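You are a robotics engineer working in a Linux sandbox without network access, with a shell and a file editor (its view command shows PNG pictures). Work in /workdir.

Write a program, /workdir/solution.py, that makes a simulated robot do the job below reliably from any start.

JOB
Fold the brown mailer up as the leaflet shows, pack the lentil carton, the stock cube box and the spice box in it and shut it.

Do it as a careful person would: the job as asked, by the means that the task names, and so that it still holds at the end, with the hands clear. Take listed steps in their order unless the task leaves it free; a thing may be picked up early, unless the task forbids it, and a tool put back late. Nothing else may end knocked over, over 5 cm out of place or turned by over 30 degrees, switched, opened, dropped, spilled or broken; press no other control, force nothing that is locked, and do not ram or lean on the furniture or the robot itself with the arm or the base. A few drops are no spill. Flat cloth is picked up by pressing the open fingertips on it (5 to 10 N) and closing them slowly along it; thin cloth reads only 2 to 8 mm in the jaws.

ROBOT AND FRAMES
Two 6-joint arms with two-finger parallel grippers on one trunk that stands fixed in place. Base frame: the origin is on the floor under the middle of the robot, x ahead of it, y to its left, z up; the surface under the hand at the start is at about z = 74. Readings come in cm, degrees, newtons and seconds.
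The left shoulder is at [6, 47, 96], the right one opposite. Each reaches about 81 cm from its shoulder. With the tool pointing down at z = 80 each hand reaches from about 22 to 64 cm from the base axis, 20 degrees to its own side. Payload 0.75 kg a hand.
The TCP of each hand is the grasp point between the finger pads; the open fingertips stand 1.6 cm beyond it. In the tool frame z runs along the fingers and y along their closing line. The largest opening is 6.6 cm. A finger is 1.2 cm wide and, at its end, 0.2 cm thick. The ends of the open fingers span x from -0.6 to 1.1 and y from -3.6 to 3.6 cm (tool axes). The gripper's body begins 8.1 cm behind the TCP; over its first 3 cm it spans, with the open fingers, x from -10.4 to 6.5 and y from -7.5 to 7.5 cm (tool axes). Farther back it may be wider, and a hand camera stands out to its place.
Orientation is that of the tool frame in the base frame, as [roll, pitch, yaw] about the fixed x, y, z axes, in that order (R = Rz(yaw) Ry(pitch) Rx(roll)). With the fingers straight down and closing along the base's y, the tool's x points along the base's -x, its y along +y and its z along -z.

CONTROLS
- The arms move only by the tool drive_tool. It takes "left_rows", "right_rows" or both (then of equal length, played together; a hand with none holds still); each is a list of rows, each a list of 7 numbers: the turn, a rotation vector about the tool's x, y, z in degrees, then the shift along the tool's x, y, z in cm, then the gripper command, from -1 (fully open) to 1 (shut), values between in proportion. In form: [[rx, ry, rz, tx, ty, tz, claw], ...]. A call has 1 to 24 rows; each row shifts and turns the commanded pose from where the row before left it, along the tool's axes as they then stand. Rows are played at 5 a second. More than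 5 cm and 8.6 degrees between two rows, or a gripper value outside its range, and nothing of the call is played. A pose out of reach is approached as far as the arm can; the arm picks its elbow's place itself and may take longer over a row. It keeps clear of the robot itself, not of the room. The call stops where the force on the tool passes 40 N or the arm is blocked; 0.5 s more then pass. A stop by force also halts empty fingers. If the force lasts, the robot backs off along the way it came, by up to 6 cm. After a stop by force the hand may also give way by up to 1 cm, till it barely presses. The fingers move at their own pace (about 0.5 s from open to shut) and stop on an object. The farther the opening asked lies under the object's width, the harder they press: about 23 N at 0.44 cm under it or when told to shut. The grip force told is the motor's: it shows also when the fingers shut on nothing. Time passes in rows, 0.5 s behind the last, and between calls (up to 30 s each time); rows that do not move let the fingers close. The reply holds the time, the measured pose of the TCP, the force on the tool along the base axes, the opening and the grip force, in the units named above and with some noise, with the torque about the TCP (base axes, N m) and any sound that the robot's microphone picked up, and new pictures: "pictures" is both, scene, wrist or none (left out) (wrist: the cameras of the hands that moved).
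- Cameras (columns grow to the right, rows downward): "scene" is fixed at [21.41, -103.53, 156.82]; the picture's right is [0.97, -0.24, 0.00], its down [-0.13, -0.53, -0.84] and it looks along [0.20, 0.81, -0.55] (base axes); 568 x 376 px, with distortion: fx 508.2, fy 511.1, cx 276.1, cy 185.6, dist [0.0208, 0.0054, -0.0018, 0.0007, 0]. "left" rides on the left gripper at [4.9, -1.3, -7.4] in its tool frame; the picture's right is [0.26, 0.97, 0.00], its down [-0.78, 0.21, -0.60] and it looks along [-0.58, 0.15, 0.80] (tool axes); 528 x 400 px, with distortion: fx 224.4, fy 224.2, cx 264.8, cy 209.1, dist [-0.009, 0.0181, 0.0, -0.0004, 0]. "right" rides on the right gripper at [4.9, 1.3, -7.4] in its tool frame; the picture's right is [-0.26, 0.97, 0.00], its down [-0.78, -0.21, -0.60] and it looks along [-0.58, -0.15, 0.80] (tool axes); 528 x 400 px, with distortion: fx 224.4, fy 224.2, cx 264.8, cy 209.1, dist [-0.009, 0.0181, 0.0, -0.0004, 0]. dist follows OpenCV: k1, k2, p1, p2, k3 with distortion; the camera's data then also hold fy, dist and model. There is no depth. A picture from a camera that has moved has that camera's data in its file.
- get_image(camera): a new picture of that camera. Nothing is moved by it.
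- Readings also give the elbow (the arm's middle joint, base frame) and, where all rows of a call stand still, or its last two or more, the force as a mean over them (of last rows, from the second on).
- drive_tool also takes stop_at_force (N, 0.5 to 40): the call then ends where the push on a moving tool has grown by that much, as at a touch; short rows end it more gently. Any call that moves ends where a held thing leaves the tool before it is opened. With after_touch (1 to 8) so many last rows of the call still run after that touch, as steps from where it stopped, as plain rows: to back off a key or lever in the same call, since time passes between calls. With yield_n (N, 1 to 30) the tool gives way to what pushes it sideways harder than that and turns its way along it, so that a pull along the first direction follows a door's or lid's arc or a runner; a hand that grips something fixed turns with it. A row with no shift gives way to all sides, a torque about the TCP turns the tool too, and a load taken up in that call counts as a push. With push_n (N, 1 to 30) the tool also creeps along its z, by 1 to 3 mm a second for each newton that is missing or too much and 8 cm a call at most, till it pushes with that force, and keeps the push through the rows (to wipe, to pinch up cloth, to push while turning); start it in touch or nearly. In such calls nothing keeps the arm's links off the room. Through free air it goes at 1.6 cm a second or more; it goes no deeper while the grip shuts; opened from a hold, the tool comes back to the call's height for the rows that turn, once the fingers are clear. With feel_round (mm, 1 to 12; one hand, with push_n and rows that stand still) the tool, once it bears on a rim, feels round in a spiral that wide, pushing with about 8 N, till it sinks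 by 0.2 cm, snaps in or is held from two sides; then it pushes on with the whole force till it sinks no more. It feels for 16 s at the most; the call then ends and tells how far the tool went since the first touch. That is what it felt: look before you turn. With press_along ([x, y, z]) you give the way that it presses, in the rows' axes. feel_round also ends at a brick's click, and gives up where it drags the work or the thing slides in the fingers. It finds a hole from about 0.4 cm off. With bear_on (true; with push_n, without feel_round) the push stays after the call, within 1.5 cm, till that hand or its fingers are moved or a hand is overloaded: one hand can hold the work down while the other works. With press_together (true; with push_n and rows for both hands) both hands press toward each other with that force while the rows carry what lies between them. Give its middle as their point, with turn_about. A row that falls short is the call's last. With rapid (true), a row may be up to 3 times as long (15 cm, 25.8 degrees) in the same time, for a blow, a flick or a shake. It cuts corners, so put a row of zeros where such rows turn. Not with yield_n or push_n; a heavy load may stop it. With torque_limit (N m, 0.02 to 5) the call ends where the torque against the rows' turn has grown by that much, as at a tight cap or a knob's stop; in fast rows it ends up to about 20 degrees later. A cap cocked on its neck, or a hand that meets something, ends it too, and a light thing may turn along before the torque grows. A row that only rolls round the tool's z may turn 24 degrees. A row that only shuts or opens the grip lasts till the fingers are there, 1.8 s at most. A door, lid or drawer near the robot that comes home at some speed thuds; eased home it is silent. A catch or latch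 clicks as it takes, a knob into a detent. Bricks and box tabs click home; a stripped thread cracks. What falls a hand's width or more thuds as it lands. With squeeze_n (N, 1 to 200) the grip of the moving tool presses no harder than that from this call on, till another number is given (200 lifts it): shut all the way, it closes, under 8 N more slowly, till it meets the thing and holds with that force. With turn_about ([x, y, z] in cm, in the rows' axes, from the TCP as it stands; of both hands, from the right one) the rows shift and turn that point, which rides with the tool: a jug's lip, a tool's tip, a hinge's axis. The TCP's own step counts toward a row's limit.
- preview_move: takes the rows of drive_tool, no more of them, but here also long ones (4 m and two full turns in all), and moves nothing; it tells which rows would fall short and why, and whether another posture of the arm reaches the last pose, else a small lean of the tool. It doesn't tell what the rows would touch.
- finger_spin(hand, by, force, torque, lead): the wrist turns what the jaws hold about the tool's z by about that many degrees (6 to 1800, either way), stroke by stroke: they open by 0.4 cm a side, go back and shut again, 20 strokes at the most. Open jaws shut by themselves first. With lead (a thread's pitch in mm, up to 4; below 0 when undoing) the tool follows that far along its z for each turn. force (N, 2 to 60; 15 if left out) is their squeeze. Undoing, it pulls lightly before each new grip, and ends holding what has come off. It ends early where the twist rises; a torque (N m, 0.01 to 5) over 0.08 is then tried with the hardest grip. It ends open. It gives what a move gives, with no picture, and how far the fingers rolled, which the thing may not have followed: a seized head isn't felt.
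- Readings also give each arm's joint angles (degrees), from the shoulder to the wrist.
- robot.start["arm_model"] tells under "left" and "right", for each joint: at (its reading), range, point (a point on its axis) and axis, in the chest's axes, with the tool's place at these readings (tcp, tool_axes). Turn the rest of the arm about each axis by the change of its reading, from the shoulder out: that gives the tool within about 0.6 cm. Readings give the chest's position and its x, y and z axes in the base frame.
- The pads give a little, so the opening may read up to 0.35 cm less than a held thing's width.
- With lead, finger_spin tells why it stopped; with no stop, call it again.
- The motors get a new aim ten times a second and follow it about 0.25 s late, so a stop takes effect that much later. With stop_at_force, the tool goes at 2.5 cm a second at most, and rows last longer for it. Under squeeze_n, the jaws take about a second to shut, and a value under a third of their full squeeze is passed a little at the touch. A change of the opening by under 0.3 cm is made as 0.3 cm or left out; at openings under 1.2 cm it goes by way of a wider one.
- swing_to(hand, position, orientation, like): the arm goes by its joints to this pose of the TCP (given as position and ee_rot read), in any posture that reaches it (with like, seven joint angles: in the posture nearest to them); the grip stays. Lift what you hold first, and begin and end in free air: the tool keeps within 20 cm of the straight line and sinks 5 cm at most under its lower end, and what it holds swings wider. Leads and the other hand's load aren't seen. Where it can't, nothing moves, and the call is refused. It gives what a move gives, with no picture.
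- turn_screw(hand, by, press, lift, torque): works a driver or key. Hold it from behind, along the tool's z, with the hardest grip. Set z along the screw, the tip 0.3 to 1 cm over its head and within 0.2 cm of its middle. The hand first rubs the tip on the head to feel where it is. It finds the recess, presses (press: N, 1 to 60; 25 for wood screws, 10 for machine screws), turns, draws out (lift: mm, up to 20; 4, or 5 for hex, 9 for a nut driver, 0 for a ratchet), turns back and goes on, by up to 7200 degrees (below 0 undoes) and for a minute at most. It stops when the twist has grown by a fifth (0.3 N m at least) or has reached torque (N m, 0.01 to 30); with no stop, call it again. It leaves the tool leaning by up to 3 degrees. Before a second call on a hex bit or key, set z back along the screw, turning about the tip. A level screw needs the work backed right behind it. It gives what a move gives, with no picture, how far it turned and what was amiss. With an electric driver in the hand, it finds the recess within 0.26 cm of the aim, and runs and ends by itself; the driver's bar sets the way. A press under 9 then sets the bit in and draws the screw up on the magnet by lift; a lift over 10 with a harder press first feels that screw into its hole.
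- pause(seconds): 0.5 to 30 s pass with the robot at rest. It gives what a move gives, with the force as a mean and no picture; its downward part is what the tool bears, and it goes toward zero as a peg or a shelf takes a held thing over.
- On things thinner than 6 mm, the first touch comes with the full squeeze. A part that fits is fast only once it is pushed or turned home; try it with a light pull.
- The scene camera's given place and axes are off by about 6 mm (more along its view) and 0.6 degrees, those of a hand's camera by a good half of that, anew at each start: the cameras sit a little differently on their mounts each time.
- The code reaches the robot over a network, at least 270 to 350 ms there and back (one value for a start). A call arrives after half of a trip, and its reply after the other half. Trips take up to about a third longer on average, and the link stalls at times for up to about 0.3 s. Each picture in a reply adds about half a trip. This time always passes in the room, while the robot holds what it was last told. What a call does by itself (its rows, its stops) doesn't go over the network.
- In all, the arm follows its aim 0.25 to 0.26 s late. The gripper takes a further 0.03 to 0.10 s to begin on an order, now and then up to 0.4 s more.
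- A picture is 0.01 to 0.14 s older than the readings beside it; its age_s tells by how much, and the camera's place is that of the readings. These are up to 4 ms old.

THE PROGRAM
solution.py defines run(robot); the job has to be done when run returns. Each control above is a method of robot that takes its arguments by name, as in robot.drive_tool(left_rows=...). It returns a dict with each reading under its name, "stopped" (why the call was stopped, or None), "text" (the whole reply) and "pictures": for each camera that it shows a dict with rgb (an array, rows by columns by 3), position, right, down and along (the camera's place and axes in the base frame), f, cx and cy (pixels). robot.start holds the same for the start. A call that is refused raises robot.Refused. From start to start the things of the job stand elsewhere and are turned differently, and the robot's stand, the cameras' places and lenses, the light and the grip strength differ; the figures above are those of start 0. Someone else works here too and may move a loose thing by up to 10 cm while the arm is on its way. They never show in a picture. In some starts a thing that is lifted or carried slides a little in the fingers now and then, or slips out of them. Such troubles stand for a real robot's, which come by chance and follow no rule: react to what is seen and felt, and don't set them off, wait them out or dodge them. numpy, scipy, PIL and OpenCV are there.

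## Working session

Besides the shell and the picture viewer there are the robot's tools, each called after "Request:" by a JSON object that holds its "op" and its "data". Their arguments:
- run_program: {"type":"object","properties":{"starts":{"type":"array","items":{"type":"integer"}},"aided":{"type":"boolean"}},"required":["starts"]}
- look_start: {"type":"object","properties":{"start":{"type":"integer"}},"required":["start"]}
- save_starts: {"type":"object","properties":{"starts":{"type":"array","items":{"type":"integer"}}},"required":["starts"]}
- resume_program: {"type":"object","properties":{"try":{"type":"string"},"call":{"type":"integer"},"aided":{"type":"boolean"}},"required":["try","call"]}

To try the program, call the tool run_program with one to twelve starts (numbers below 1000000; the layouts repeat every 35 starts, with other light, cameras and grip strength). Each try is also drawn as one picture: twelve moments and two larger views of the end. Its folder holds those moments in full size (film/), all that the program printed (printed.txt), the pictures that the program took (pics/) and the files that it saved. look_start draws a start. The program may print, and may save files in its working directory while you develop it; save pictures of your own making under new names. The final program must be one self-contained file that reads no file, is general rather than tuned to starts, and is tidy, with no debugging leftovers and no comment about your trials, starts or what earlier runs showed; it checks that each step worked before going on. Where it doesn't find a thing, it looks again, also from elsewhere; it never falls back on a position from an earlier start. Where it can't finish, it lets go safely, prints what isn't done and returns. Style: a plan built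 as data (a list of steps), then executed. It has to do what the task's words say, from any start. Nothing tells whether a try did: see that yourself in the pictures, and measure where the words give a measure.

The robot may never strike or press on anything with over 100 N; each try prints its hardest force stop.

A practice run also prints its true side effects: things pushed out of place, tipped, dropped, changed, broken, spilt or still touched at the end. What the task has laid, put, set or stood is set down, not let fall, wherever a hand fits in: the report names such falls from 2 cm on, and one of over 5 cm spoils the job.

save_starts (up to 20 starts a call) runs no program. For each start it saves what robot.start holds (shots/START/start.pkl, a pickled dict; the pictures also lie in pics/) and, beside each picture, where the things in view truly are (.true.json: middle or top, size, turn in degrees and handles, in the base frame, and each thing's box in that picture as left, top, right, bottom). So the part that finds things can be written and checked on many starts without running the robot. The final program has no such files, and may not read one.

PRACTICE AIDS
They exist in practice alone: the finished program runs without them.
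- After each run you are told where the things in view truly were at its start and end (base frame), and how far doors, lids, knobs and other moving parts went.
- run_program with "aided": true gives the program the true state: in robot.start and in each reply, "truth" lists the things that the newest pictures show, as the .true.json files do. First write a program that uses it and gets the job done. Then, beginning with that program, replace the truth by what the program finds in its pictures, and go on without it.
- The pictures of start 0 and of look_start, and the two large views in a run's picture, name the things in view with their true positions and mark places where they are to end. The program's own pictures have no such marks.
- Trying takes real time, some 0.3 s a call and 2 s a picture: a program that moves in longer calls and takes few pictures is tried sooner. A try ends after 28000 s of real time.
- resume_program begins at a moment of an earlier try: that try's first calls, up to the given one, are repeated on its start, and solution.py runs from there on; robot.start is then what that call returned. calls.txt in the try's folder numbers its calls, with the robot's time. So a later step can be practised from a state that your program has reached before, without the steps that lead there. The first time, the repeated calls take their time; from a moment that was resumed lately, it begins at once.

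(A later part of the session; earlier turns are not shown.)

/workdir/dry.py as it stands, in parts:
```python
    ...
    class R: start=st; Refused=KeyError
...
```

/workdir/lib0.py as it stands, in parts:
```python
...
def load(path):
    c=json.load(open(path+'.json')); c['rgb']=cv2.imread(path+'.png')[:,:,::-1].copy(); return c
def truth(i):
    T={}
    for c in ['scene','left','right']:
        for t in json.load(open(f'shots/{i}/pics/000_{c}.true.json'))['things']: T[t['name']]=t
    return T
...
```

View /workdir/v/m.png

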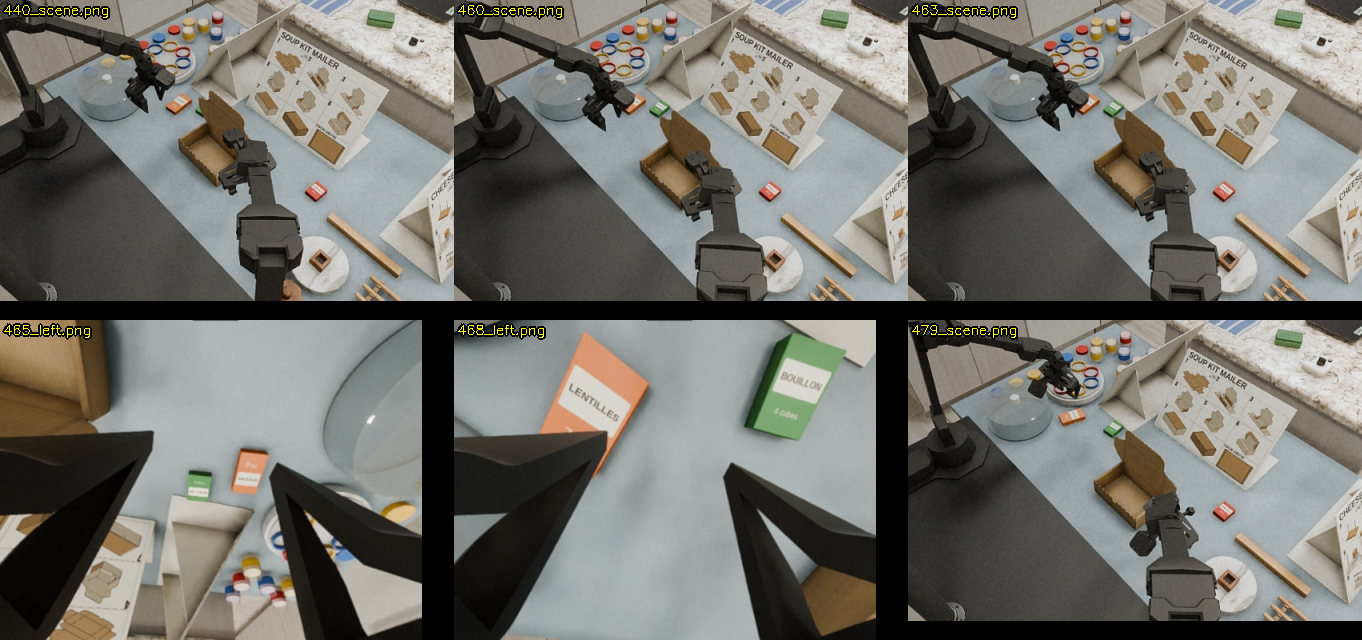

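```bash
cd /workdir && cat build.sh exp_base.py src/dev.py; cat dry.py | head -60; ls shots | tr '\n' ' '
```

```text
#!/bin/bash
# build.sh [final | [state.pkl]] ; exp.py holds dev settings
cd /workdir
if [ "$1" = final ]; then cat src/[a-z]_*.py > solution.py; else
cat src/[a-z]_*.py src/dev.py exp.py > solution.py
if [ -n "$1" ]; then python3 -c "
import base64,zlib
print();print('STATE=',base64.b64encode(zlib.compress(open('$1','rb').read())))" >> solution.py; fi; fi
python3 -c "import ast;ast.parse(open('solution.py').read())"
TRACE={'tuck_flap','shut_lid'}
_show=show
def show(cell,tag,cams=()): _show(cell,tag,('scene',*[c for c in cams if c!='scene' and tag=='fail']))


# ================= dev harness
import pickle, traceback, base64, zlib, io
np.set_printoptions(linewidth=200, suppress=True, precision=1)
LOG = []; LINES = []; STATE = None; FIRST = 0; LAST = 99; HOOK = None; PRECHECK = ()
LONG = {'front wall':'front','back wall':'back','lid':'lid','tuck flap':'flap'}; SHORT = {'front':'F','back':'B','lid':'lid','flap':'flap'}
for _h in HANDS:
    for _a,_b,_c in (('front ear','fe','front ear'),('back ear','be','back ear'),('outer wall','o','outer'),('wall top','t','top'),('inner wall','i','inner'),('lid wing','w','wing')):
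        SHORT[_h+' '+_c]=_h[0].upper()+_b; LONG[_h+' '+_a]=_h+' '+_c
def note(*a): LINES.append(' '.join(map(str,a)))
class Counted:
    def __init__(s,robot,n): s.r,s.n,s.start,s.Refused,s.T,s.tag=robot,n,robot.start,robot.Refused,{},''
    def __getattr__(s,k):
        f=getattr(s.r,k)
        def g(**a):
            try: r=f(**a)
            except s.Refused as e: s.n+=1; note('    refused',k,str(e)[:150]); raise
            s.n+=1; i=r['text'].find('heard:')
            if i>=0: note('    #',s.n,r['text'][i:i+60].split('\n')[0])
            if r.get('stopped'): note('    #',s.n,'STOP',r['stopped'][:62],[f.name+':'+str(f.lineno) for f in traceback.extract_stack()[-7:-1] if f.name not in('go','move','play','both','counted')][-1:])
            if k=='preview_move':
                if 'short by' in r['text'] or 'PREV' in TRACE: note('    #',s.n,'PREVIEW',r['text'][:300])
                return r
            if 'out of reach' in r['text']: note('    #',s.n,'REACH',[l[:420] for l in r['text'].split('\n') if 'reach' in l],r.get('left_joint angles'),r.get('right_joint angles'))
            s.T.update(truth_of(r)); s.last=r
            return r
        return g
def truth_of(reply): return {t['name']:t for t in reply.get('truth',[])}
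def true_box(T):
    m=T.get('brown mailer')
    if not m: return None
    ys=[m['yaw']+90]
    for k,off in (('front wall',-90),('back wall',90),('left outer wall',0),('right outer wall',180)):
        t=T.get('brown mailer '+k)
        if t and 'axis' in t: ys.append((np.degrees(np.arctan2(t['axis'][1],t['axis'][0]))+off-ys[0]+180)%360-180+ys[0])
    return on_table(*m['centre'][:2],np.mean(ys))
def true_angles(T): return {v:T['brown mailer '+k]['now'] for k,v in LONG.items() if 'brown mailer '+k in T}
_picture=Cell.picture
def picture(cell,camera):
    pic=_picture(cell,camera); r=cell.robot.last; d=dict(r['pictures'][camera])
    d['rgb']=cv2.imencode('.png',np.asarray(d['rgb'],np.uint8))[1]
    LOG.append(dict(n=cell.robot.n,tag=cell.robot.tag,by=traceback.extract_stack()[-2].name,cam=camera,data=d,frame=(pic.frame.p,pic.frame.R),box=cell.box and (cell.box.p,cell.box.R),truth=truth_of(r),angles=dict(cell.angles),
        gauge=(cell.gauge.p,cell.gauge.R) if hasattr(cell,'gauge') else None,tips={h:(a.tip.p,a.tip.R,a.width) for h,a in cell.arms.items()}))
    return pic
Cell.picture=picture
_look,_fine,_fit_good,_calibrate=look,fine_fit,fit_good,calibrate
SHARES=[]
def fine_fit(*a):
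    r=_fine(*a); SHARES.append(round(float(r[2]),2)); return r
def look(cell,expected=None,extra=()):
    cell.robot.T={}; SHARES.clear(); n=len(LOG)-len(extra)
    try: return _look(cell,expected,extra)
    finally:
        for l in LOG[n:]: l['expected']=expected or {}; l['result']=(cell.box.p,cell.box.R,dict(cell.angles))
        T=cell.robot.T; b=true_box(T); A=true_angles(T); s=f'  look {cell.box.p[:2]} {cell.box.yaw:.1f} q{SHARES}'
        if b is not None:
            if not hasattr(cell,'gauge') or cell.robot.tag.startswith('0'): cell.gauge=cell.box@b.inverse(); s+=f' gauge {cell.gauge.out(b.p)[:2]-b.p[:2]} {cell.gauge.yaw:.1f}'
            e=(cell.gauge@b).inverse()@cell.box; s+=f' err {e.p[:2]} {e.yaw:.1f}'+(f" TILT {T['brown mailer']['tilt']}" if T['brown mailer']['tilt'] else '')
        for n in SHORT:
            est=cell.angles.get(n,0)
            if n in (expected or {}) or abs(A.get(n,est)-est)>5: s+=f" {SHORT[n]}={est:.0f}"+(f"/{A[n]:.0f}" if n in A else '')
        note(s)
def fit_good(cell,picture,good,guess):
    p,share=_fit_good(cell,picture,good,guess); t=LOG[-1]['truth'].get(good.name); s=f'  {good.name[:5]} {(picture.hand or "scene")[0]} {p.p[:2]} {p.yaw:.0f} s{share:.2f}'
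    if p.p[2]>TABLE+0.1: q=cell.box.inverse()@p; s+=f' in {q.p[:2]} {q.yaw:.0f}'
    if t and hasattr(cell,'gauge'): e=(cell.gauge@on_table(*t['centre'][:2],t['yaw']+90)).inverse()@p; s+=f" err {e.p[:2]} {(e.yaw+90)%180-90:.0f}"+(f" TILT {t['tilt']} z{t['centre'][2]}" if t['tilt'] else '')
    note(s); return p,share
def show(cell,tag,cams=('scene',)):
    cell.robot.T={}; old,cell.robot.tag=cell.robot.tag,tag
    for c in cams: cell.picture(c)
    T=cell.robot.T; b=true_box(T); cell.robot.tag=old
    note(f'   [{tag}]',*((f'{(cell.box.inverse()@cell.gauge@b).p[:2]} {(cell.box.inverse()@cell.gauge@b).yaw:.1f} t{T["brown mailer"]["tilt"]}',) if b is not None else ()),*[f'{SHORT[n]}={a:.0f}' for n,a in true_angles(T).items() if abs(a-cell.angles.get(n,0))>3],
      '|',*[f"{h[0]} {cell.box.into(a.tip.p)} e{cell.box.R.T@(a.tip.p-cell.planned_tip(h).p)} w{a.width} F{a.force.round(0)}" for h,a in cell.arms.items() if a.tip.p[2]<86 or h in cams])
def checkpoint(cell,name):
    d={k:v for k,v in cell.__dict__.items() if k not in('robot','reply','hands','goods','inside')}; d['goods']={g.name:p for g,p in cell.goods.items()}
    class P(pickle.Pickler):
        def persistent_id(s,o):
            if isinstance(o,(Frame,Arm)): return (type(o).__name__,o.__dict__)
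    with open(f'state_{name}.pkl','wb') as f: P(f).dump((cell.robot.n,name,d))
def restore(robot,blob):
    global FIRST
    class U(pickle.Unpickler):
        def persistent_load(s,p):
            o=object.__new__(globals()[p[0]]); o.__dict__.update(p[1]); return o
    n,FIRST,d=U(io.BytesIO(zlib.decompress(base64.b64decode(blob)))).load()
    cell=object.__new__(Cell); cell.locked=set(); cell.felt=set(); cell.inside=[]; cell.__dict__.update(d); cell.robot=Counted(robot,n); cell.reply=robot.start; cell.take(robot.start)
    cell.hands={h:Hand(cell,h) for h in HANDS}; cell.goods={g:d['goods'][g.name] for g in GOODS if g.name in d['goods']}
    return cell
_look_inside=look_inside
def look_inside(cell,goods):
    cell.robot.T={}; SHARES.clear()
    n=len(LINES)
    try: return _look_inside(cell,goods)
    finally:
        b=true_box(cell.robot.T); LOG[-1]['result']=(cell.box.p,cell.box.R,dict(cell.angles)); s=''
        fits=[l for l in LINES[n:] if re.match(r'  \w{5} r ',l)]; LINES[n:]=[l for l in LINES[n:] if l not in fits]+[max(fits[i:i+3],key=lambda l:float(re.search(r' s(\S+)',l[8:])[1])) for i in range(0,len(fits),3)]
        if b is not None: e=(cell.gauge@b).inverse()@cell.box; s=f'err {e.p[:2]} {e.yaw:.1f}'
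        note(f'  inside q{SHARES} {s}',*[f'{g.name[:2]} {corners_in_box(cell,g)[:,1].min():.1f}..{corners_in_box(cell,g)[:,1].max():.1f}' for g in goods])
_back_off=back_off
def back_off(cell):
    import sys; note('  FAILED:',str(sys.exc_info()[1])[:100]); show(cell,'fail',('scene',*HANDS)); _back_off(cell)
_move=Cell.move; TRACE=set()
MOVES=[]
def move(cell,**k):
    hs=[h for h in HANDS if h in k]
    if 'split' in TRACE and len(hs)==1 and len(k[hs[0]])>1 and any(f.name in TRACE for f in traceback.extract_stack()):
        for g in k[hs[0]]: move(cell,**{**k,hs[0]:[g]})
        return
    try: _move(cell,**k)
    finally:
        if cell.box is not None: MOVES.append(f"#{cell.robot.n} "+' '.join(f'{f.name}:{f.lineno}' for f in [f for f in traceback.extract_stack() if f.name not in('go','move','both')][-1:])+' '+' '.join(f"{h[0]} {cell.box.into(a.tip.p)} e{cell.box.R.T@(a.tip.p-cell.planned_tip(h).p)} r{np.linalg.norm(rotvec(a.tip.R.T@cell.planned_tip(h).R)):.0f} w{a.width} F{(cell.box.R.T@a.force).round(0)}" for h,a in cell.arms.items() if h in k or a.push.any()))
    f=[f for f in traceback.extract_stack() if f.name in TRACE]
    if f: show(cell,f'{f[-1].name[:4]}{f[-1].lineno}',('scene',*[h for h in HANDS if h in k and 'cams' in TRACE]))
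Cell.move=move
def run(robot):
    cell=restore(robot,STATE) if STATE else Cell(Counted(robot,0)); result='done'
    try:
        if HOOK: HOOK(cell)
        for number,step in enumerate(PLAN):
            if not FIRST<=number<=LAST: continue
            checkpoint(cell,number); cell.robot.tag=f'{number}'; note(f'{number} {step.words} #{cell.robot.n}')
            if number in PRECHECK:
                keep=cell.box,dict(cell.angles); n=len(LINES); ok=step.check(cell); cell.box,cell.angles=keep; LINES[n:]=['  PRE %s '%ok+l for l in LINES[n:]]
            def counted(cell,*a,f=step.action): note('  try'); return f(cell,*a)
            places=step.action in (drag_blank,slide_box); placing=[p for p in PLAN[:number] if p.action in (drag_blank,slide_box)]
            trouble=carry_out(cell,step._replace(action=counted),placing[-1] if placing and not places else None)
            if trouble: result=f'FAILED at {number} {step.words}: {trouble}'; break
        else: checkpoint(cell,LAST+1); note(f'end #{cell.robot.n}')
    except Exception: result='CRASH '+traceback.format_exc()[-900:]
    print(result); note(result)
    pickle.dump(LOG,open('log.pkl','wb')); open('moves.txt','w').write('\n'.join(MOVES)+'\n'); open('dev.txt','w').write('\n'.join(LINES)+'\n')
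"""kinematic dry run of the whole plan: python3 dry.py layout [v]"""
import glob,pickle,sys,traceback,numpy as np,lib0
G={'__name__':'sol'}; exec(''.join(open(f).read() for f in sorted(glob.glob('src/[a-z]_*.py'))),G); globals().update({k:v for k,v in G.items() if not k.startswith('__')})
from scipy.spatial import cKDTree
np.set_printoptions(linewidth=200,suppress=True,precision=1)
def boxpts(x,y,z,d=0.8):
    g=np.stack(np.meshgrid(*[np.linspace(a,b,int(abs(b-a)/d)+2) for a,b in (x,y,z)],indexing='ij'),-1)
    m=np.ones(g.shape[:3],bool); m[1:-1,1:-1,1:-1]=False; return g[m]
BODY={h:dict(rail=boxpts((-3.2,3.2),(-7.5,7.5),(-8.1,-12.5),1.3),cam=boxpts((3.2,6.5),(-SIDE[h]*1.3-2.3,-SIDE[h]*1.3+2.3),(-7,-11),1.3),stalk=boxpts((-10.4,-3),(-1.2,1.2),(-8.1,-11),1.3),wrist=boxpts((-3.2,3.2),(-3.2,3.2),(-12.5,-24),2)) for h in HANDS}
def gripper(hand,w):
    sh=[(x,f*(w/2+y),1.68-d) for f in (-1,1) for d in np.arange(0,8.1,1) for x in (-0.1-0.34*d,0.9+0.21*d) for y in (0.09*d,0.42*d)]
    return dict(finger=np.array(sh),**BODY[hand])
_g=np.stack(np.meshgrid(np.arange(-12,29,0.6),np.arange(-22.4,22.5,0.6)),-1).reshape(-1,2)
PP={n:np.c_[_g[in_panel(n,_g)],np.full(in_panel(n,_g).sum(),0.15)] for n in PANELS}
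def card(box,angles): fr=panel_frames(angles); return box.out(np.concatenate([fr[n].out(PP[n]) for n in PANELS]))
def cyl(p,x,y,r,h): return np.hypot(np.maximum(np.hypot(p[:,0]-x,p[:,1]-y)-r,0),np.maximum(p[:,2]-TABLE-h,0)).min()
def good_gap(p,good,place):
    q=abs(place.into(p)-(0,0,0.9))-(good.length/2,good.width/2,0.9); return np.linalg.norm(np.maximum(q,0),axis=1).min()
def fresh(i=14):
    st=pickle.load(open(f'shots/{i}/start.pkl','rb'))
    class R: start=st; Refused=KeyError
    c=Cell(R); T=lib0.truth(i); m=T['brown mailer']; c.box=on_table(m['centre'][0]+0.8,m['centre'][1],m['yaw']+90)
    c.goods={g:on_table(T[g.name]['centre'][0]+0.8,T[g.name]['centre'][1],T[g.name]['yaw']+90) for g in GOODS}
    return c
LOW=[]
def dry(i,verbose=False,steps=range(1,99),limit=1.5):
    cell=fresh(i); worst={}; ctx={}
    def keep(k,d,lim=limit):
        if d<worst.get(k,(lim,))[0]: worst[k]=(d,[f.lineno for f in traceback.extract_stack() if f.filename=='<string>' and f.name not in('go','move','play','both','swing','lift_off')][-1:])
    def test(h,j,w,swing=False):
        a=cell.arms[h]; tool=a.nominal(j); m=np.minimum(j-a.limits[:,0],a.limits[:,1]-j); keep(f'{h[0]}.j{m.argmin()+1}',m.min(),5)
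        if not swing: keep(f'{h[0]}.sing',abs(j[4]),8)
        o=cell.arms['left' if h=='right' else 'right']; op=o.nominal(o.joints).out(np.concatenate(list(gripper(o.hand,o.opening).values()))); P=gripper(h,w)
        if np.linalg.norm(o.nominal(o.joints).p-tool.p)<30: keep('hands',cKDTree(op).query(tool.out(np.concatenate(list(P.values()))))[0].min(),2.5)
        for k,p in P.items():
            p=tool.out(p); n=f'{h[0]}.{k}'+('~' if swing else '')
            if k!='finger' or swing: keep(n+'-table',p[:,2].min()-TABLE,1); keep(n+'-card',ctx['tree'].query(p)[0].min(),limit if swing else 0.8)
            if ctx.get('n',0) in range(4,19): LOW.append(p[p[:,2]<TABLE+5])
            keep(n+'-platform',np.maximum(p[:,0]-17.5,p[:,2]-85).min(),1); keep(n+'-marble',min(cyl(p,40.8,-37,8,3),cyl(p,40.8,-37,3.5,9))); keep(n+'-hub',cyl(p,26.8,-36,5,6)); keep(n+'-cover',cyl(p,35.8,57,10,11))
            for g,pl in cell.goods.items():
                if g not in ctx['args'] or k!='finger': keep(n+'-'+g.name[:5],good_gap(p,g,pl),limit if k!='finger' else 0.6)
    def play(commands,**o):
        for h,fr in commands.items():
            a=cell.arms[h]
            for j,(_,w) in list(zip(ctx[h],fr))[::2]+[(a.aim,fr[-1])]: a.joints=j; a.opening=w; test(h,j,w)
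            a.width=a.opening if a.opening>0 else next((g.width for g in ctx['args'] if g in GOODS),6.0)
            if verbose: print('   ',h[0],len(fr),a.aim.round().astype(int),cell.box.into(a.tip.p))
    for h,a in cell.arms.items():
        def cf(j,lag,push,h=h,a=a): ctx.setdefault(h,[]).append(j); return a.nominal(j)
        a.command_for=cf
    move=cell.move
    def mv(**k): ctx['left']=[];ctx['right']=[]; move(**k)
    def swing_to(hand,like,**k):
        a=cell.arms[hand]; j0,j1=a.joints,np.delete(like,2)
        for s in np.linspace(0,1,12): test(hand,j0+s*(j1-j0),a.opening,True)
        a.joints=j1
        if verbose: print('    swing',hand[0],j1.round().astype(int))
        return dict(stopped=None,text='')
    cell.robot.swing_to=swing_to; cell.play=play; cell.move=mv; cell.settle=lambda *a:None; cell.picture=lambda *a:None
    def look(cell,expected=None,extra=()):
0 1 10 100 101 102 103 104 105 106 107 108 109 11 110 111 112 113 114 115 116 117 118 119 12 13 14 15 16 17 18 19 2 20 21 22 23 24 25 26 27 28 29 3 30 31 32 33 34 4 5 6 7 8 9 
```

```bash
cd /workdir && sed -n 60,120p dry.py; cat src/g_track.py | sed -n 60,125p; cat sub.py
```

```text
    def look(cell,expected=None,extra=()):
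        cell.angles.update(expected or {}); ctx['tree']=cKDTree(card(cell.box,cell.angles))
        for h in cell.hands.values(): make_ready(h)
    G['let_set']=lambda *a:None; G['rough_fit']=lambda p,b,*a:(b,); G['fine_fit']=lambda p,b,*a:(b,0,1); G['look']=look; G['find_good']=lambda c,g:c.goods[g]; G['fit_good']=lambda c,p,g,guess:(c.goods[g],1)
    ctx['args']=(); look(cell); worst.clear()
    for n,step in enumerate(PLAN):
        if n not in steps: continue
        ctx['n']=n; ctx['args']=step.arguments; before=cell.box
        try: step.action(cell,*step.arguments); ok=step.check(cell)
        except Failed as e: ok=f'FAILED {e} {[f.lineno for f in traceback.extract_tb(sys.exc_info()[2])][1:3]}'
        if step.action in (drag_blank,slide_box):
            for s in np.linspace(0,1,6):
                p=card(before.toward(cell.box,s),cell.angles); LOW.append(p[p[:,2]<TABLE+3]); keep('card-marble',cyl(p,40.8,-37,8,3)); keep('card-hub',cyl(p,26.8,-36,5,6))
                for g,pl in cell.goods.items(): keep('card-'+g.name[:5],good_gap(p,g,pl),3)
        if worst or ok is not True and ok is not np.True_ or verbose: print(i,n,step.words[:24],'' if ok is True or ok is np.True_ else ok,' '.join(f'{k}:{d:.1f}{l}' for k,(d,l) in worst.items()))
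        worst.clear()
    return cell
if __name__=='__main__': dry(int(sys.argv[1]),len(sys.argv)>2)
    names = list(doubts)
    count = 3 + len(names)
    wobble = [[0.12] * 3 + [0.35] * 3 if picture.hand else [0.05] * 3 + [0.04] * 3 for picture in pictures]
    spread = np.concatenate([[1.0, 1.0, 3.0], [doubts[name] for name in names], *wobble])
    prior = np.zeros(len(spread))
    prior[3:count] = [expected.get(name, 0.0) for name in names]
    x = np.zeros(len(spread))
    x[3:count] = [angles.get(name, 0.0) for name in names]
    cameras = [picture.frame for picture in pictures]

    def unpack(x):
        return box.shifted(*x[:3]), {**angles, **dict(zip(names, x[3:count]))}, [
            camera.nudged(six) for camera, six in zip(cameras, x[count:].reshape(-1, 6))]

    def gaps(x):
        place, folds, frames = unpack(x)
        panels, result = panel_frames(folds), []
        for picture, frame, (owners, flat, seen, normal, _) in zip(pictures, frames, edges):
            points = flat.copy()
            for name in set(owners):
                points[owners == name] = panels[name].out(flat[owners == name])
            result.append(((picture.project(place.out(points), frame) - seen) * normal).sum(axis=1))
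        return np.concatenate(result)

    for reach in (4.0, 2.5, 2.0):
        place, folds, frames = unpack(x)
        edges, scale = [], []
        for picture, frame in zip(pictures, frames):
            size = 3 if picture.hand else 1
            edges.append(measure_skyline(picture, place, folds, reach * size, frame))
            scale += [0.3 * reach * size] * len(edges[-1][0])
        scale = np.array(scale)
        for _ in range(2):
            weight = 1 / (scale * (1 + (gaps(x) / scale) ** 2))
            x, _ = least_squares(lambda x: np.r_[gaps(x) * weight, (x - prior) / spread], x, 1)
    place, folds, _ = unpack(x)
    return place, folds, (abs(gaps(x)) < scale).sum() / max(80, sum(edge[4] for edge in edges))


READY = [((-7, -21, 15), (75, 10, 0)), ((-3, -25, 11), (95, 30, 0)), ((-8, -13, 21), (30, 0, 0))]


def make_ready(hand, number=0):
    """Takes a hand that is in free air to where its camera sees the mailer."""
    centre = on_table(np.clip(hand.cell.box.p[0], 32, 42), np.clip(hand.cell.box.p[1], -4, 8), 0)
    goal = hand.at(*READY[number], WIDEST, frame=centre)
    hand.swing(goal)
    if hand.arm.opening < WIDEST:
        hand.go(goal)


def look(cell, expected=None, extra=()):
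    """Finds the mailer's place and folds anew; the folds in `expected` have just been worked on."""
    angles = {**cell.angles, **(expected or {})}
    doubts = {name: 30 if name in (expected or {}) else 4 for name in angles if name not in cell.locked}
    for number in range(len(READY)):
        for hand in cell.hands.values():
            make_ready(hand, number)
        pictures = [*map(cell.picture, ("scene", *HANDS)), *extra]
        for x, y in ((0, 0), (7, 0), (-7, 0), (0, 7), (0, -7)):
            box, folds = rough_fit(pictures, cell.box.shifted(x, y, 0), angles, doubts)
            box, folds, share = fine_fit(pictures, box, folds, angles, doubts)
            if share > 0.5:
                cell.box, cell.angles = box, folds
                return
    raise Failed("the mailer cannot be made out")
def sub(path,a,b,n=1):
    path=path if '/' in path else __import__('glob').glob(f'/workdir/src/{path}_*.py')[0]
    s=open(path).read(); assert s.count(a)>=1,(path,a); open(path,'w').write(s.replace(a,b) if n==0 else s.replace(a,b,n))
```

```bash
cd /workdir && grep -l "no longer where" runs/*/dev.txt | wc -l; ls runs/*/dev.txt | wc -l; grep -B3 -A12 "no longer where" runs/0[6-7]*/dev.txt | grep -v "^--" | cut -c1-170 | head -120
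```

```text
28
130
runs/062_start1/dev.txt-  try
runs/062_start1/dev.txt-  spice s [ 53.6 -16.2] -36 s0.66 err [ 0.2 -0.1] 0
runs/062_start1/dev.txt-  spice r [ 66.6 -28.9] -41 s-0.05 err [15.3  2.3] -17
runs/062_start1/dev.txt:  FAILED: the spice box is no longer where it was
runs/062_start1/dev.txt-   [fail] [0. 0.] -0.0 t0 | l [ 2.5 21.6 15.1] e[-0.1 -0.   0.1] w6.6 F[ 4. -4. -2.] r [ 14.5 -20.    7. ] e[ 0.  -0.1 -0.1] w6.6 F[ 6.  5. -3.]
runs/062_start1/dev.txt-  spice s [ 52.2 -24.8] -39 s0.45 err [0.5 0.2] -15
runs/062_start1/dev.txt-  spice r [ 51.7 -25. ] -27 s0.64 err [ 0.1 -0.3] -2
runs/062_start1/dev.txt-  try
runs/062_start1/dev.txt-  spice s [ 52.2 -24.8] -39 s0.46 err [0.5 0.2] -15
runs/062_start1/dev.txt-  spice r [ 51.8 -25. ] -26 s0.64 err [ 0.1 -0.3] -2
runs/062_start1/dev.txt-  spice r [ 51.8 -25.1] -26 s0.68 err [ 0.2 -0.4] -1
runs/062_start1/dev.txt-  spice r [ 51.9 -25.1] -25 s0.71 err [ 0.3 -0.3] -0
runs/062_start1/dev.txt-  spice s [ 58.4 -22.4] 0 s0.68 err [ 0.1 -0.2] 1
runs/062_start1/dev.txt-4 slide the blank between the hands #117
runs/062_start1/dev.txt-  try
runs/062_start1/dev.txt-  look [33.1  0.8] 16.1 q[0.89] err [0. 0.] -0.4
runs/065_start0/dev.txt-  lenti s [42.5 24.8] -8 s0.60 err [-0.1 -0.1] 3
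runs/065_start0/dev.txt-  lenti l [42.5 24.9] -12 s0.65 err [-0.1  0. ] -1
runs/065_start0/dev.txt-  lenti l [45.6 32.2] -2 s0.14 err [7.4 0.7] 8
runs/065_start0/dev.txt:  FAILED: the lentil carton is no longer where it was
runs/065_start0/dev.txt-   [fail] [-0. -0.] -0.0 t0 | l [ 6.4 29.   3.2] e[0.  0.  0.1] w6.59 F[-4.  3.  2.] r [ -6.  -21.4  15. ] e[-0.1 -0.1  0. ] w6.59 F[ 3.  2. -1.]
runs/065_start0/dev.txt-  lenti s [38.2 32.8] -13 s0.25 err [0.1 0. ] -3
runs/065_start0/dev.txt-  lenti l [38.1 32.9] -11 s0.48 err [-0.1  0.1] -1
runs/065_start0/dev.txt-  try
runs/065_start0/dev.txt-  lenti s [38.2 32.5] -11 s0.16 err [ 0.1 -0.2] -1
runs/065_start0/dev.txt-  lenti l [38.1 32.9] -11 s0.48 err [-0.1  0.2] -1
runs/065_start0/dev.txt-  lenti l [38.1 32.9] -11 s0.68 err [-0.1  0.2] -1
runs/065_start0/dev.txt-  lenti l [38.1 32.9] -11 s0.69 err [-0.1  0.2] -0
runs/065_start0/dev.txt-  lenti s [50.4 36.1] 6 s0.51 err [ 0.1 -0.2] -2
runs/065_start0/dev.txt-2 set the stock cube box aside #68
runs/065_start0/dev.txt-  try
runs/065_start0/dev.txt-  stock s [47.8 14.4] -25 s0.71 err [0. 0.] -2
runs/065_start31/dev.txt-  lenti s [40.   4.6] 69 s0.26 err [ 1.1 -0.4] 70
runs/065_start31/dev.txt-  lenti l [38.9  4.9] -0 s0.42 err [-0.1 -0.1] 1
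runs/065_start31/dev.txt-  lenti l [36.9  6.7] 46 s0.21 err [-2.1  1.7] 47
runs/065_start31/dev.txt:  FAILED: the lentil carton is no longer where it was
runs/065_start31/dev.txt-   [fail] [ 0.  -0.2] -0.6 t0 Lt=94 Li=86 Ri=86 | l [-1.4  3.2  7.5] e[0.  0.1 0.1] w6.6 F[-1. -1.  2.] r [ -6.7 -21.6  15.6] e[0.1 0.2 0.6] w6.6
runs/065_start31/dev.txt-21 pack the stock cube box #494
runs/065_start31/dev.txt-  try
runs/065_start31/dev.txt-  stock s [56.2 28. ] 8 s0.49 err [0.2 0.1] 1
runs/065_start31/dev.txt-  stock l [56.3 28. ] 8 s0.48 err [0.3 0.1] 1
runs/065_start31/dev.txt-  stock l [56.1 27.9] 8 s0.56 err [0.  0.1] 0
runs/065_start31/dev.txt-  stock l [56.1 27.9] 8 s0.59 err [0.1 0.1] 0
runs/065_start31/dev.txt-  stock l [38.7 -2. ] 0 s0.60 in [ 0.2 -3.7] 0 err [ 0.1 -0. ] 1
runs/065_start31/dev.txt-  inside q[0.96] err [0.1 0.1] 0.6 st -5.9..-1.4
runs/065_start31/dev.txt-22 make room between them #522
runs/065_start31/dev.txt-  try
runs/065_start31/dev.txt-  lenti r [38.4  6.1] 29 s0.41 err [-0.6  1.1] 30
runs/065_start31/dev.txt-  spice s [ 57.2 -23.2] -43 s0.07 err [-1.2 -1.1] -43
runs/065_start31/dev.txt-  spice r [ 58.5 -22.2] 2 s0.56 err [ 0.1 -0. ] 2
runs/065_start31/dev.txt-  spice r [ 51.8 -11.2] -68 s-0.00 err [-10.8   6. ] -78
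runs/065_start31/dev.txt:  FAILED: the spice box is no longer where it was
runs/065_start31/dev.txt-   [fail] [-0.1  0. ] -0.2 t0 Lt=94 Li=86 Ri=86 | l [-5.5 23.6 15.2] e[-0.1  0.2  0.2] w6.6 F[ 0. -1. -1.] r [ 18.2 -24.3   7.3] e[-0.1 -0.  -0.1
runs/065_start31/dev.txt-  try
runs/065_start31/dev.txt-  spice s [67.3 28. ] 15 s-0.01 err [11.4 41.8] 5
runs/065_start31/dev.txt-  spice r [ 63.7 -15.1] 10 s0.62 err [ 0.2 -0. ] -0
runs/065_start31/dev.txt-  spice r [ 63.5 -15.2] 10 s0.60 err [ 0. -0.] -0
runs/065_start31/dev.txt-  spice r [ 63.6 -15.2] 10 s0.61 err [ 0.1 -0.1] 0
runs/065_start31/dev.txt-  FAILED: the right hand cannot reach [ 63.5 -15.3  75.6]
runs/065_start31/dev.txt-   [fail] [-0.1  0. ] -0.3 t0 Lt=94 Ri=86 | l [-7.3 27.3 22.2] e[-0.2 -0.1 -0. ] w6.6 F[ 1. -1. -0.] r [ 24.7 -17.4   2.6] e[ 0.1 -0.1 -0. ] w5.8
runs/065_start31/dev.txt-  try
runs/065_start31/dev.txt-  spice s [70.6 23. ] -13 s-0.00 err [13.8 36.3] -23
runs/065_start31/dev.txt-  spice r [ 63.7 -15.1] 10 s0.61 err [ 0.2 -0. ] -0
runs/065_start31/dev.txt-  spice r [ 63.6 -15.2] 11 s0.60 err [ 0.1 -0.1] 1
runs/065_start5/dev.txt-  try
runs/065_start5/dev.txt-  lenti s [39.2  4.6] 1 s0.61 err [-0.2  0.1] 2
runs/065_start5/dev.txt-  lenti l [36.9  6.4] 77 s0.16 err [-2.4  1.8] 78
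runs/065_start5/dev.txt:  FAILED: the lentil carton is no longer where it was
runs/065_start5/dev.txt-   [fail] [ 0.1 -0.1] -0.3 t0 Lt=94 Li=85 | l [-1.7  3.1  7.5] e[-0.   0.   0.1] w6.54 F[ 1. -1.  2.] r [ -6.7 -21.5  15.6] e[0.1 0.2 0.6] w6.59 F
runs/065_start5/dev.txt-21 pack the stock cube box #432
runs/065_start5/dev.txt-  try
runs/065_start5/dev.txt-  stock s [55.6 28.2] 10 s0.61 err [-0.1  0.1] 2
runs/065_start5/dev.txt-  stock l [55.7 28.1] 8 s0.61 err [-0.  -0.1] 0
runs/065_start5/dev.txt-  stock l [55.7 28.1] 9 s0.61 err [-0.  -0.1] 1
runs/065_start5/dev.txt-  stock l [39.4 -2.5] -2 s0.59 in [ 0.1 -3.9] 3 err [ 0.1 -0.2] -0
runs/065_start5/dev.txt-  inside q[0.97] err [-0.1 -0. ] 0.1 st -6.3..-1.5
runs/065_start5/dev.txt-22 make room between them #458
runs/065_start5/dev.txt-  try
runs/065_start5/dev.txt-  lenti r [40.2  5.9] 8 s0.50 err [-0.2  0.8] 15
runs/065_start5/dev.txt-  stock r [39.4 -2.5] -2 s0.58 in [ 0.1 -3.7] 3 err [ 0.1 -0.2] -0
runs/066_start12/dev.txt-  lenti l [39.   3.8] -1 s0.40 err [-0.1 -0.4] 1
runs/066_start12/dev.txt-  lenti l [37.1  5.9] 74 s0.35 err [-2.   1.7] 76
runs/066_start12/dev.txt-  lenti l [32.9  3.6] 2 s0.47 err [-4.8 -0.1] 0
runs/066_start12/dev.txt:  FAILED: the lentil carton is no longer where it was
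runs/066_start12/dev.txt-   [fail] [-1.2 -0.4] 4.5 t0 Lt=94 Li=85 Rt=82 Ri=98 | l [-1.8  4.5  3.2] e[ 0.1 -0.   0.1] w6.58 F[ 7. -8. -1.] r [ -6.5 -21.   15. ] e[ 0. -0. 
runs/066_start12/dev.txt-  try
runs/066_start12/dev.txt-  lenti s [36.  -0.4] -77 s0.14 err [-1.7 -4.3] -79
runs/066_start12/dev.txt-  lenti l [37.5  3.5] 5 s0.27 err [-0.1 -0.4] 3
runs/066_start12/dev.txt-  lenti l [35.5 -0.4] -87 s0.09 err [-2.2 -4.3] -89
runs/066_start12/dev.txt-  lenti l [36.4  3.8] 4 s0.33 err [-1.1 -0.2] 2
runs/066_start12/dev.txt-  FAILED: the lentil carton is not to be seen
runs/066_start12/dev.txt-   [fail] [-1.3 -0.3] 4.5 t0 Lt=94 Li=85 Rt=82 | l [-11.4  14.9  22. ] e[-0.1  0.  -0. ] w6.6 F[-3.  5. -1.] r [ -6.9 -26.1  22.4] e[-0. -0.  0.]
runs/066_start12/dev.txt-  try
runs/066_start12/dev.txt-  lenti s [35.5  0. ] -81 s0.14 err [-2.2 -3.9] -83
runs/066_start12/dev.txt-  lenti l [37.5  3.6] 3 s0.22 err [-0.1 -0.4] 1
runs/066_start12/dev.txt-  lenti l [35.4 -0.4] -87 s0.09 err [-2.3 -4.2] -89
runs/066_start31/dev.txt-  lenti s [40.6  3.4] 76 s0.28 err [ 1.2 -0.6] 78
runs/066_start31/dev.txt-  lenti l [39.3  3.9] -1 s0.43 err [-0.1 -0.1] 1
runs/066_start31/dev.txt-  lenti l [37.   5.9] 64 s0.20 err [-2.5  1.8] 66
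runs/066_start31/dev.txt:  FAILED: the lentil carton is no longer where it was
runs/066_start31/dev.txt-   [fail] [ 0.1 -0.2] -0.0 t0 Lt=94 Li=85 Rt=93 Ri=86 | l [-1.3  3.1  7.3] e[ 0.   0.1 -0.1] w6.6 F[ 0. -0.  2.] r [ -6.6 -20.9  15.6] e[0.1 0.2 
runs/066_start31/dev.txt-21 pack the stock cube box #481
runs/066_start31/dev.txt-  try
runs/066_start31/dev.txt-  stock s [56.  28.1] 11 s0.45 err [0.2 0.2] 3
runs/066_start31/dev.txt-  stock l [56.2 27.8] 6 s0.48 err [ 0.3 -0.2] -2
runs/066_start31/dev.txt-  stock l [55.8 27.9] 8 s0.56 err [-0.  0.] -0
runs/066_start31/dev.txt-  stock l [55.9 27.9] 8 s0.59 err [0.1 0.1] -1
runs/066_start31/dev.txt-  stock l [38.9 -2.7] -2 s0.59 in [ 0.2 -3.6] -0 err [0. 0.] 0
runs/066_start31/dev.txt-  inside q[0.95] err [-0.   0.2] 0.1 st -5.8..-1.3
runs/066_start31/dev.txt-22 make room between them #510
runs/066_start31/dev.txt-  try
runs/066_start31/dev.txt-  lenti r [39.3  4.1] -1 s0.40 err [-0.1  0.1] 1
runs/066_start7/dev.txt-  stock s [52.9 18.4] -1 s0.65 err [ 0.1 -0.2] 1
runs/066_start7/dev.txt-  stock l [52.7 18.6] -2 s0.73 err [-0.1  0. ] -0
runs/066_start7/dev.txt-  stock l [53.9 27.3] 82 s0.34 err [-0.8 -0.5] 85
runs/066_start7/dev.txt:  FAILED: the stock cube box is no longer where it was
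runs/066_start7/dev.txt-   [fail] [-0.  0.] -0.0 t0 | l [16.3 17.8  3.1] e[-0.1 -0.   0.1] w6.6 F[-7.  3.  2.] r [  1.4 -21.6  15.1] e[0.  0.2 0.1] w6.6 F[-1. -0.  0.]
runs/066_start7/dev.txt-  stock s [55.  27.5] -1 s0.64 err [ 0.2 -0.2] 2
runs/066_start7/dev.txt-3 set the spice box aside #66
runs/066_start7/dev.txt-  try
```

```bash
cd /workdir && python3 -c "
import lib0
for i in (14,3,33):
  T=lib0.truth(i)
  for k,t in T.items():
    if 'brown mailer ' in k: continue
    print(i,k,{a:b for a,b in t.items() if a in('centre','size','yaw','top')})
"; grep -h -A2 "no longer where" runs/0[6-8]*/dev.txt | grep -v FAILED | grep -v "\[fail\]" | grep -v "^--" | cut -c1-100 | head -50
```

```text
14 brown mailer {'centre': [30.8, -5.0, 74.1], 'size': [19.6, 11.8, 0.3], 'yaw': -89.0}
14 lentil carton {'centre': [47.6, 31.2, 74.9], 'size': [5.0, 9.0, 1.8], 'yaw': -108.0}
14 stock cube box {'centre': [53.2, 22.5, 74.9], 'size': [4.5, 6.5, 1.8], 'yaw': -101.0}
14 spice box {'centre': [52.0, -25.6, 74.9], 'size': [4.5, 5.5, 1.8], 'yaw': -78.0}
3 brown mailer {'centre': [36.3, -7.9, 74.1], 'size': [19.6, 11.8, 0.3], 'yaw': -66.0}
3 lentil carton {'centre': [42.5, 26.2, 74.9], 'size': [5.0, 9.0, 1.8], 'yaw': -60.0}
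3 stock cube box {'centre': [46.7, 18.0, 74.9], 'size': [4.5, 6.5, 1.8], 'yaw': -91.0}
3 spice box {'centre': [54.0, -23.8, 74.9], 'size': [4.5, 5.5, 1.8], 'yaw': -83.0}
33 brown mailer {'centre': [33.5, -8.6, 74.1], 'size': [19.6, 11.8, 0.3], 'yaw': -77.0}
33 lentil carton {'centre': [45.6, 31.2, 74.9], 'size': [5.0, 9.0, 1.8], 'yaw': -105.0}
33 stock cube box {'centre': [60.9, 12.3, 74.9], 'size': [4.5, 6.5, 1.8], 'yaw': -82.0}
33 spice box {'centre': [49.2, -25.1, 74.9], 'size': [4.5, 5.5, 1.8], 'yaw': -88.0}
  spice s [ 52.2 -24.8] -39 s0.45 err [0.5 0.2] -15
  lenti s [38.2 32.8] -13 s0.25 err [0.1 0. ] -3
21 pack the stock cube box #494
  try
21 pack the stock cube box #432
  try
21 pack the stock cube box #481
  stock s [55.  27.5] -1 s0.64 err [ 0.2 -0.2] 2
  spice s [ 50.5 -28.4] 32 s0.67 err [-0.1 -0.1] -2
  lenti s [46.6 32.9] 25 s0.63 err [-0.   0.2] -0
  spice s [ 60.6 -26.4] 12 s0.65 err [ 0.1 -0.1] -1
  lenti s [53.1 24.2] -23 s0.48 err [-0.1  0. ] -3
  lenti s [54.4 25.6] 10 s0.65 err [0.2 0.1] -1
  lenti s [34.4 29.8] -1 s0.65 err [-0.2  0.1] 1
  stock s [52.4 29.8] 2 s0.67 err [-0.1 -0.2] -2
  lenti s [46.8 36.3] -25 s0.59 err [0.2 0. ] 1
  lenti s [47.2 38.1] -7 s0.60 err [-0.  -0.2] 0
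  lenti r [ 30.5 -10.8] 67 s0.00 in [ -8.4 -12.2] 68 err [-18.  -44.2] 59
  lenti r [ 30.9 -11.1] 69 s0.00 in [ -8.  -12.3] 70 err [-26.2 -44.3] 61
  lenti s [53.9 31. ] -21 s0.64 err [ 0.5 -0. ] 2
  stock s [51.4 13.1] 11 s0.75 err [ 0.2 -0.1] -2
  lenti r [39.8  4.9] -0 s0.62 in [0.7 3.7] 0 err [ 0.1 -0.2] 1
  lenti r [39.7  6.2] -1 s0.62 in [0.5 4.8] -0 err [-0.  0.] 0
  lenti s [49.8 30.2] 32 s0.63 err [ 0.  -0.2] 2
  spice s [ 50.7 -23.4] 34 s0.67 err [ 0.1 -0.1] 1
  stock s [54.8 29.7] -9 s0.73 err [ 0.2 -0.1] 4
  lenti s [48.4 23.6] 47 s0.65 err [ 0.1 -0.3] 2
  stock s [49.7 29. ] -18 s0.64 err [ 0.2 -0.1] 1
```

View /workdir/runs/087_start1013/pics/479_scene.png

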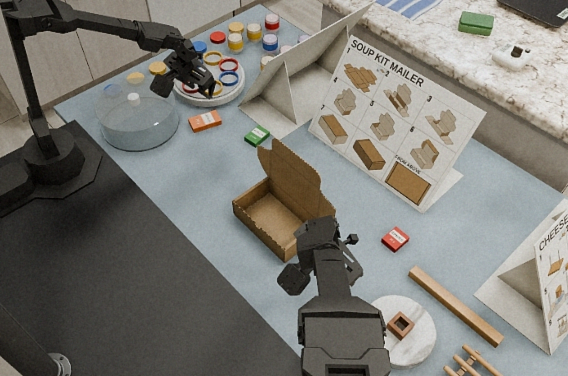

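```bash
cd /workdir && cat > t43.py <<'EOF'
import json,numpy as np,sys
from dry import *
d=json.load(open('runs/087_start1013/pics/479_scene.json')); print({k:v for k,v in d.items() if k!='rgb'})
P=np.array(d['position']);R=np.array([d['right'],d['down'],d['along']]).T
def ray(u,v): return R@np.array([(u-d['cx'])/d['f'],(v-d['cy'])/d['f'],1])
def hit(u,v,z): r=ray(u,v); return P+r*(z-P[2])/r[2]
for n,(u,v) in dict(a=(240,112),b=(281,138),c=(310,115),l1=(309,131),l2=(417,211),l3=(463,177),ch1=(476,293),ch2=(556,366),lent=(205,122),bar1=(411,273),bar2=(499,345)).items(): print(n,hit(u,v,74))
for z in (85,90,95,100): print(z,hit(288,52,z),hit(375,2,z),hit(351,36,z),hit(486,110,z),hit(545,222,z))
EOF
python3 t43.py; grep -h "true\|place" runs/087_start1013/printed.txt | head
```

```text
{'position': [-10.72, -53.53, 182.38], 'right': [0.7391, -0.6736, 0.0], 'down': [-0.5246, -0.5756, -0.6273], 'along': [0.4225, 0.4636, -0.7788], 'f': 508.2, 'cx': 276.1, 'cy': 185.6, 'fy': 511.1, 'dist': [0.0208, 0.0054, -0.0018, 0.0007, 0], 'model': 'radial', 'age_s': 0.055}
a [59.5 40.2 74. ]
b [61.3 23.4 74. ]
c [74.6 24.6 74. ]
l1 [69.5 19.9 74. ]
l2 [ 69.7 -20.3  74. ]
l3 [ 88.5 -21.7  74. ]
ch1 [ 60.9 -44.4  74. ]
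ch2 [ 58.9 -65.6  74. ]
lent [48.8 44.  74. ]
bar1 [ 53.9 -30.8  74. ]
bar2 [ 54.  -54.9  74. ]
85 [80.9 41.5 85. ] [122.6  41.8  85. ] [101.7  34.   85. ] [103.8 -15.   85. ] [ 81.  -45.7  85. ]
90 [76.2 36.6 90. ] [115.7  36.9  90. ] [95.9 29.5 90. ] [ 97.9 -17.   90. ] [ 76.3 -46.1  90. ]
95 [71.5 31.8 95. ] [108.9  32.   95. ] [90.1 25.  95. ] [ 92. -19.  95.] [ 71.6 -46.5  95. ]
100 [ 66.8  26.9 100. ] [102.   27.1 100. ] [ 84.4  20.5 100. ] [ 86.1 -21.  100. ] [ 66.9 -46.9 100. ]
```

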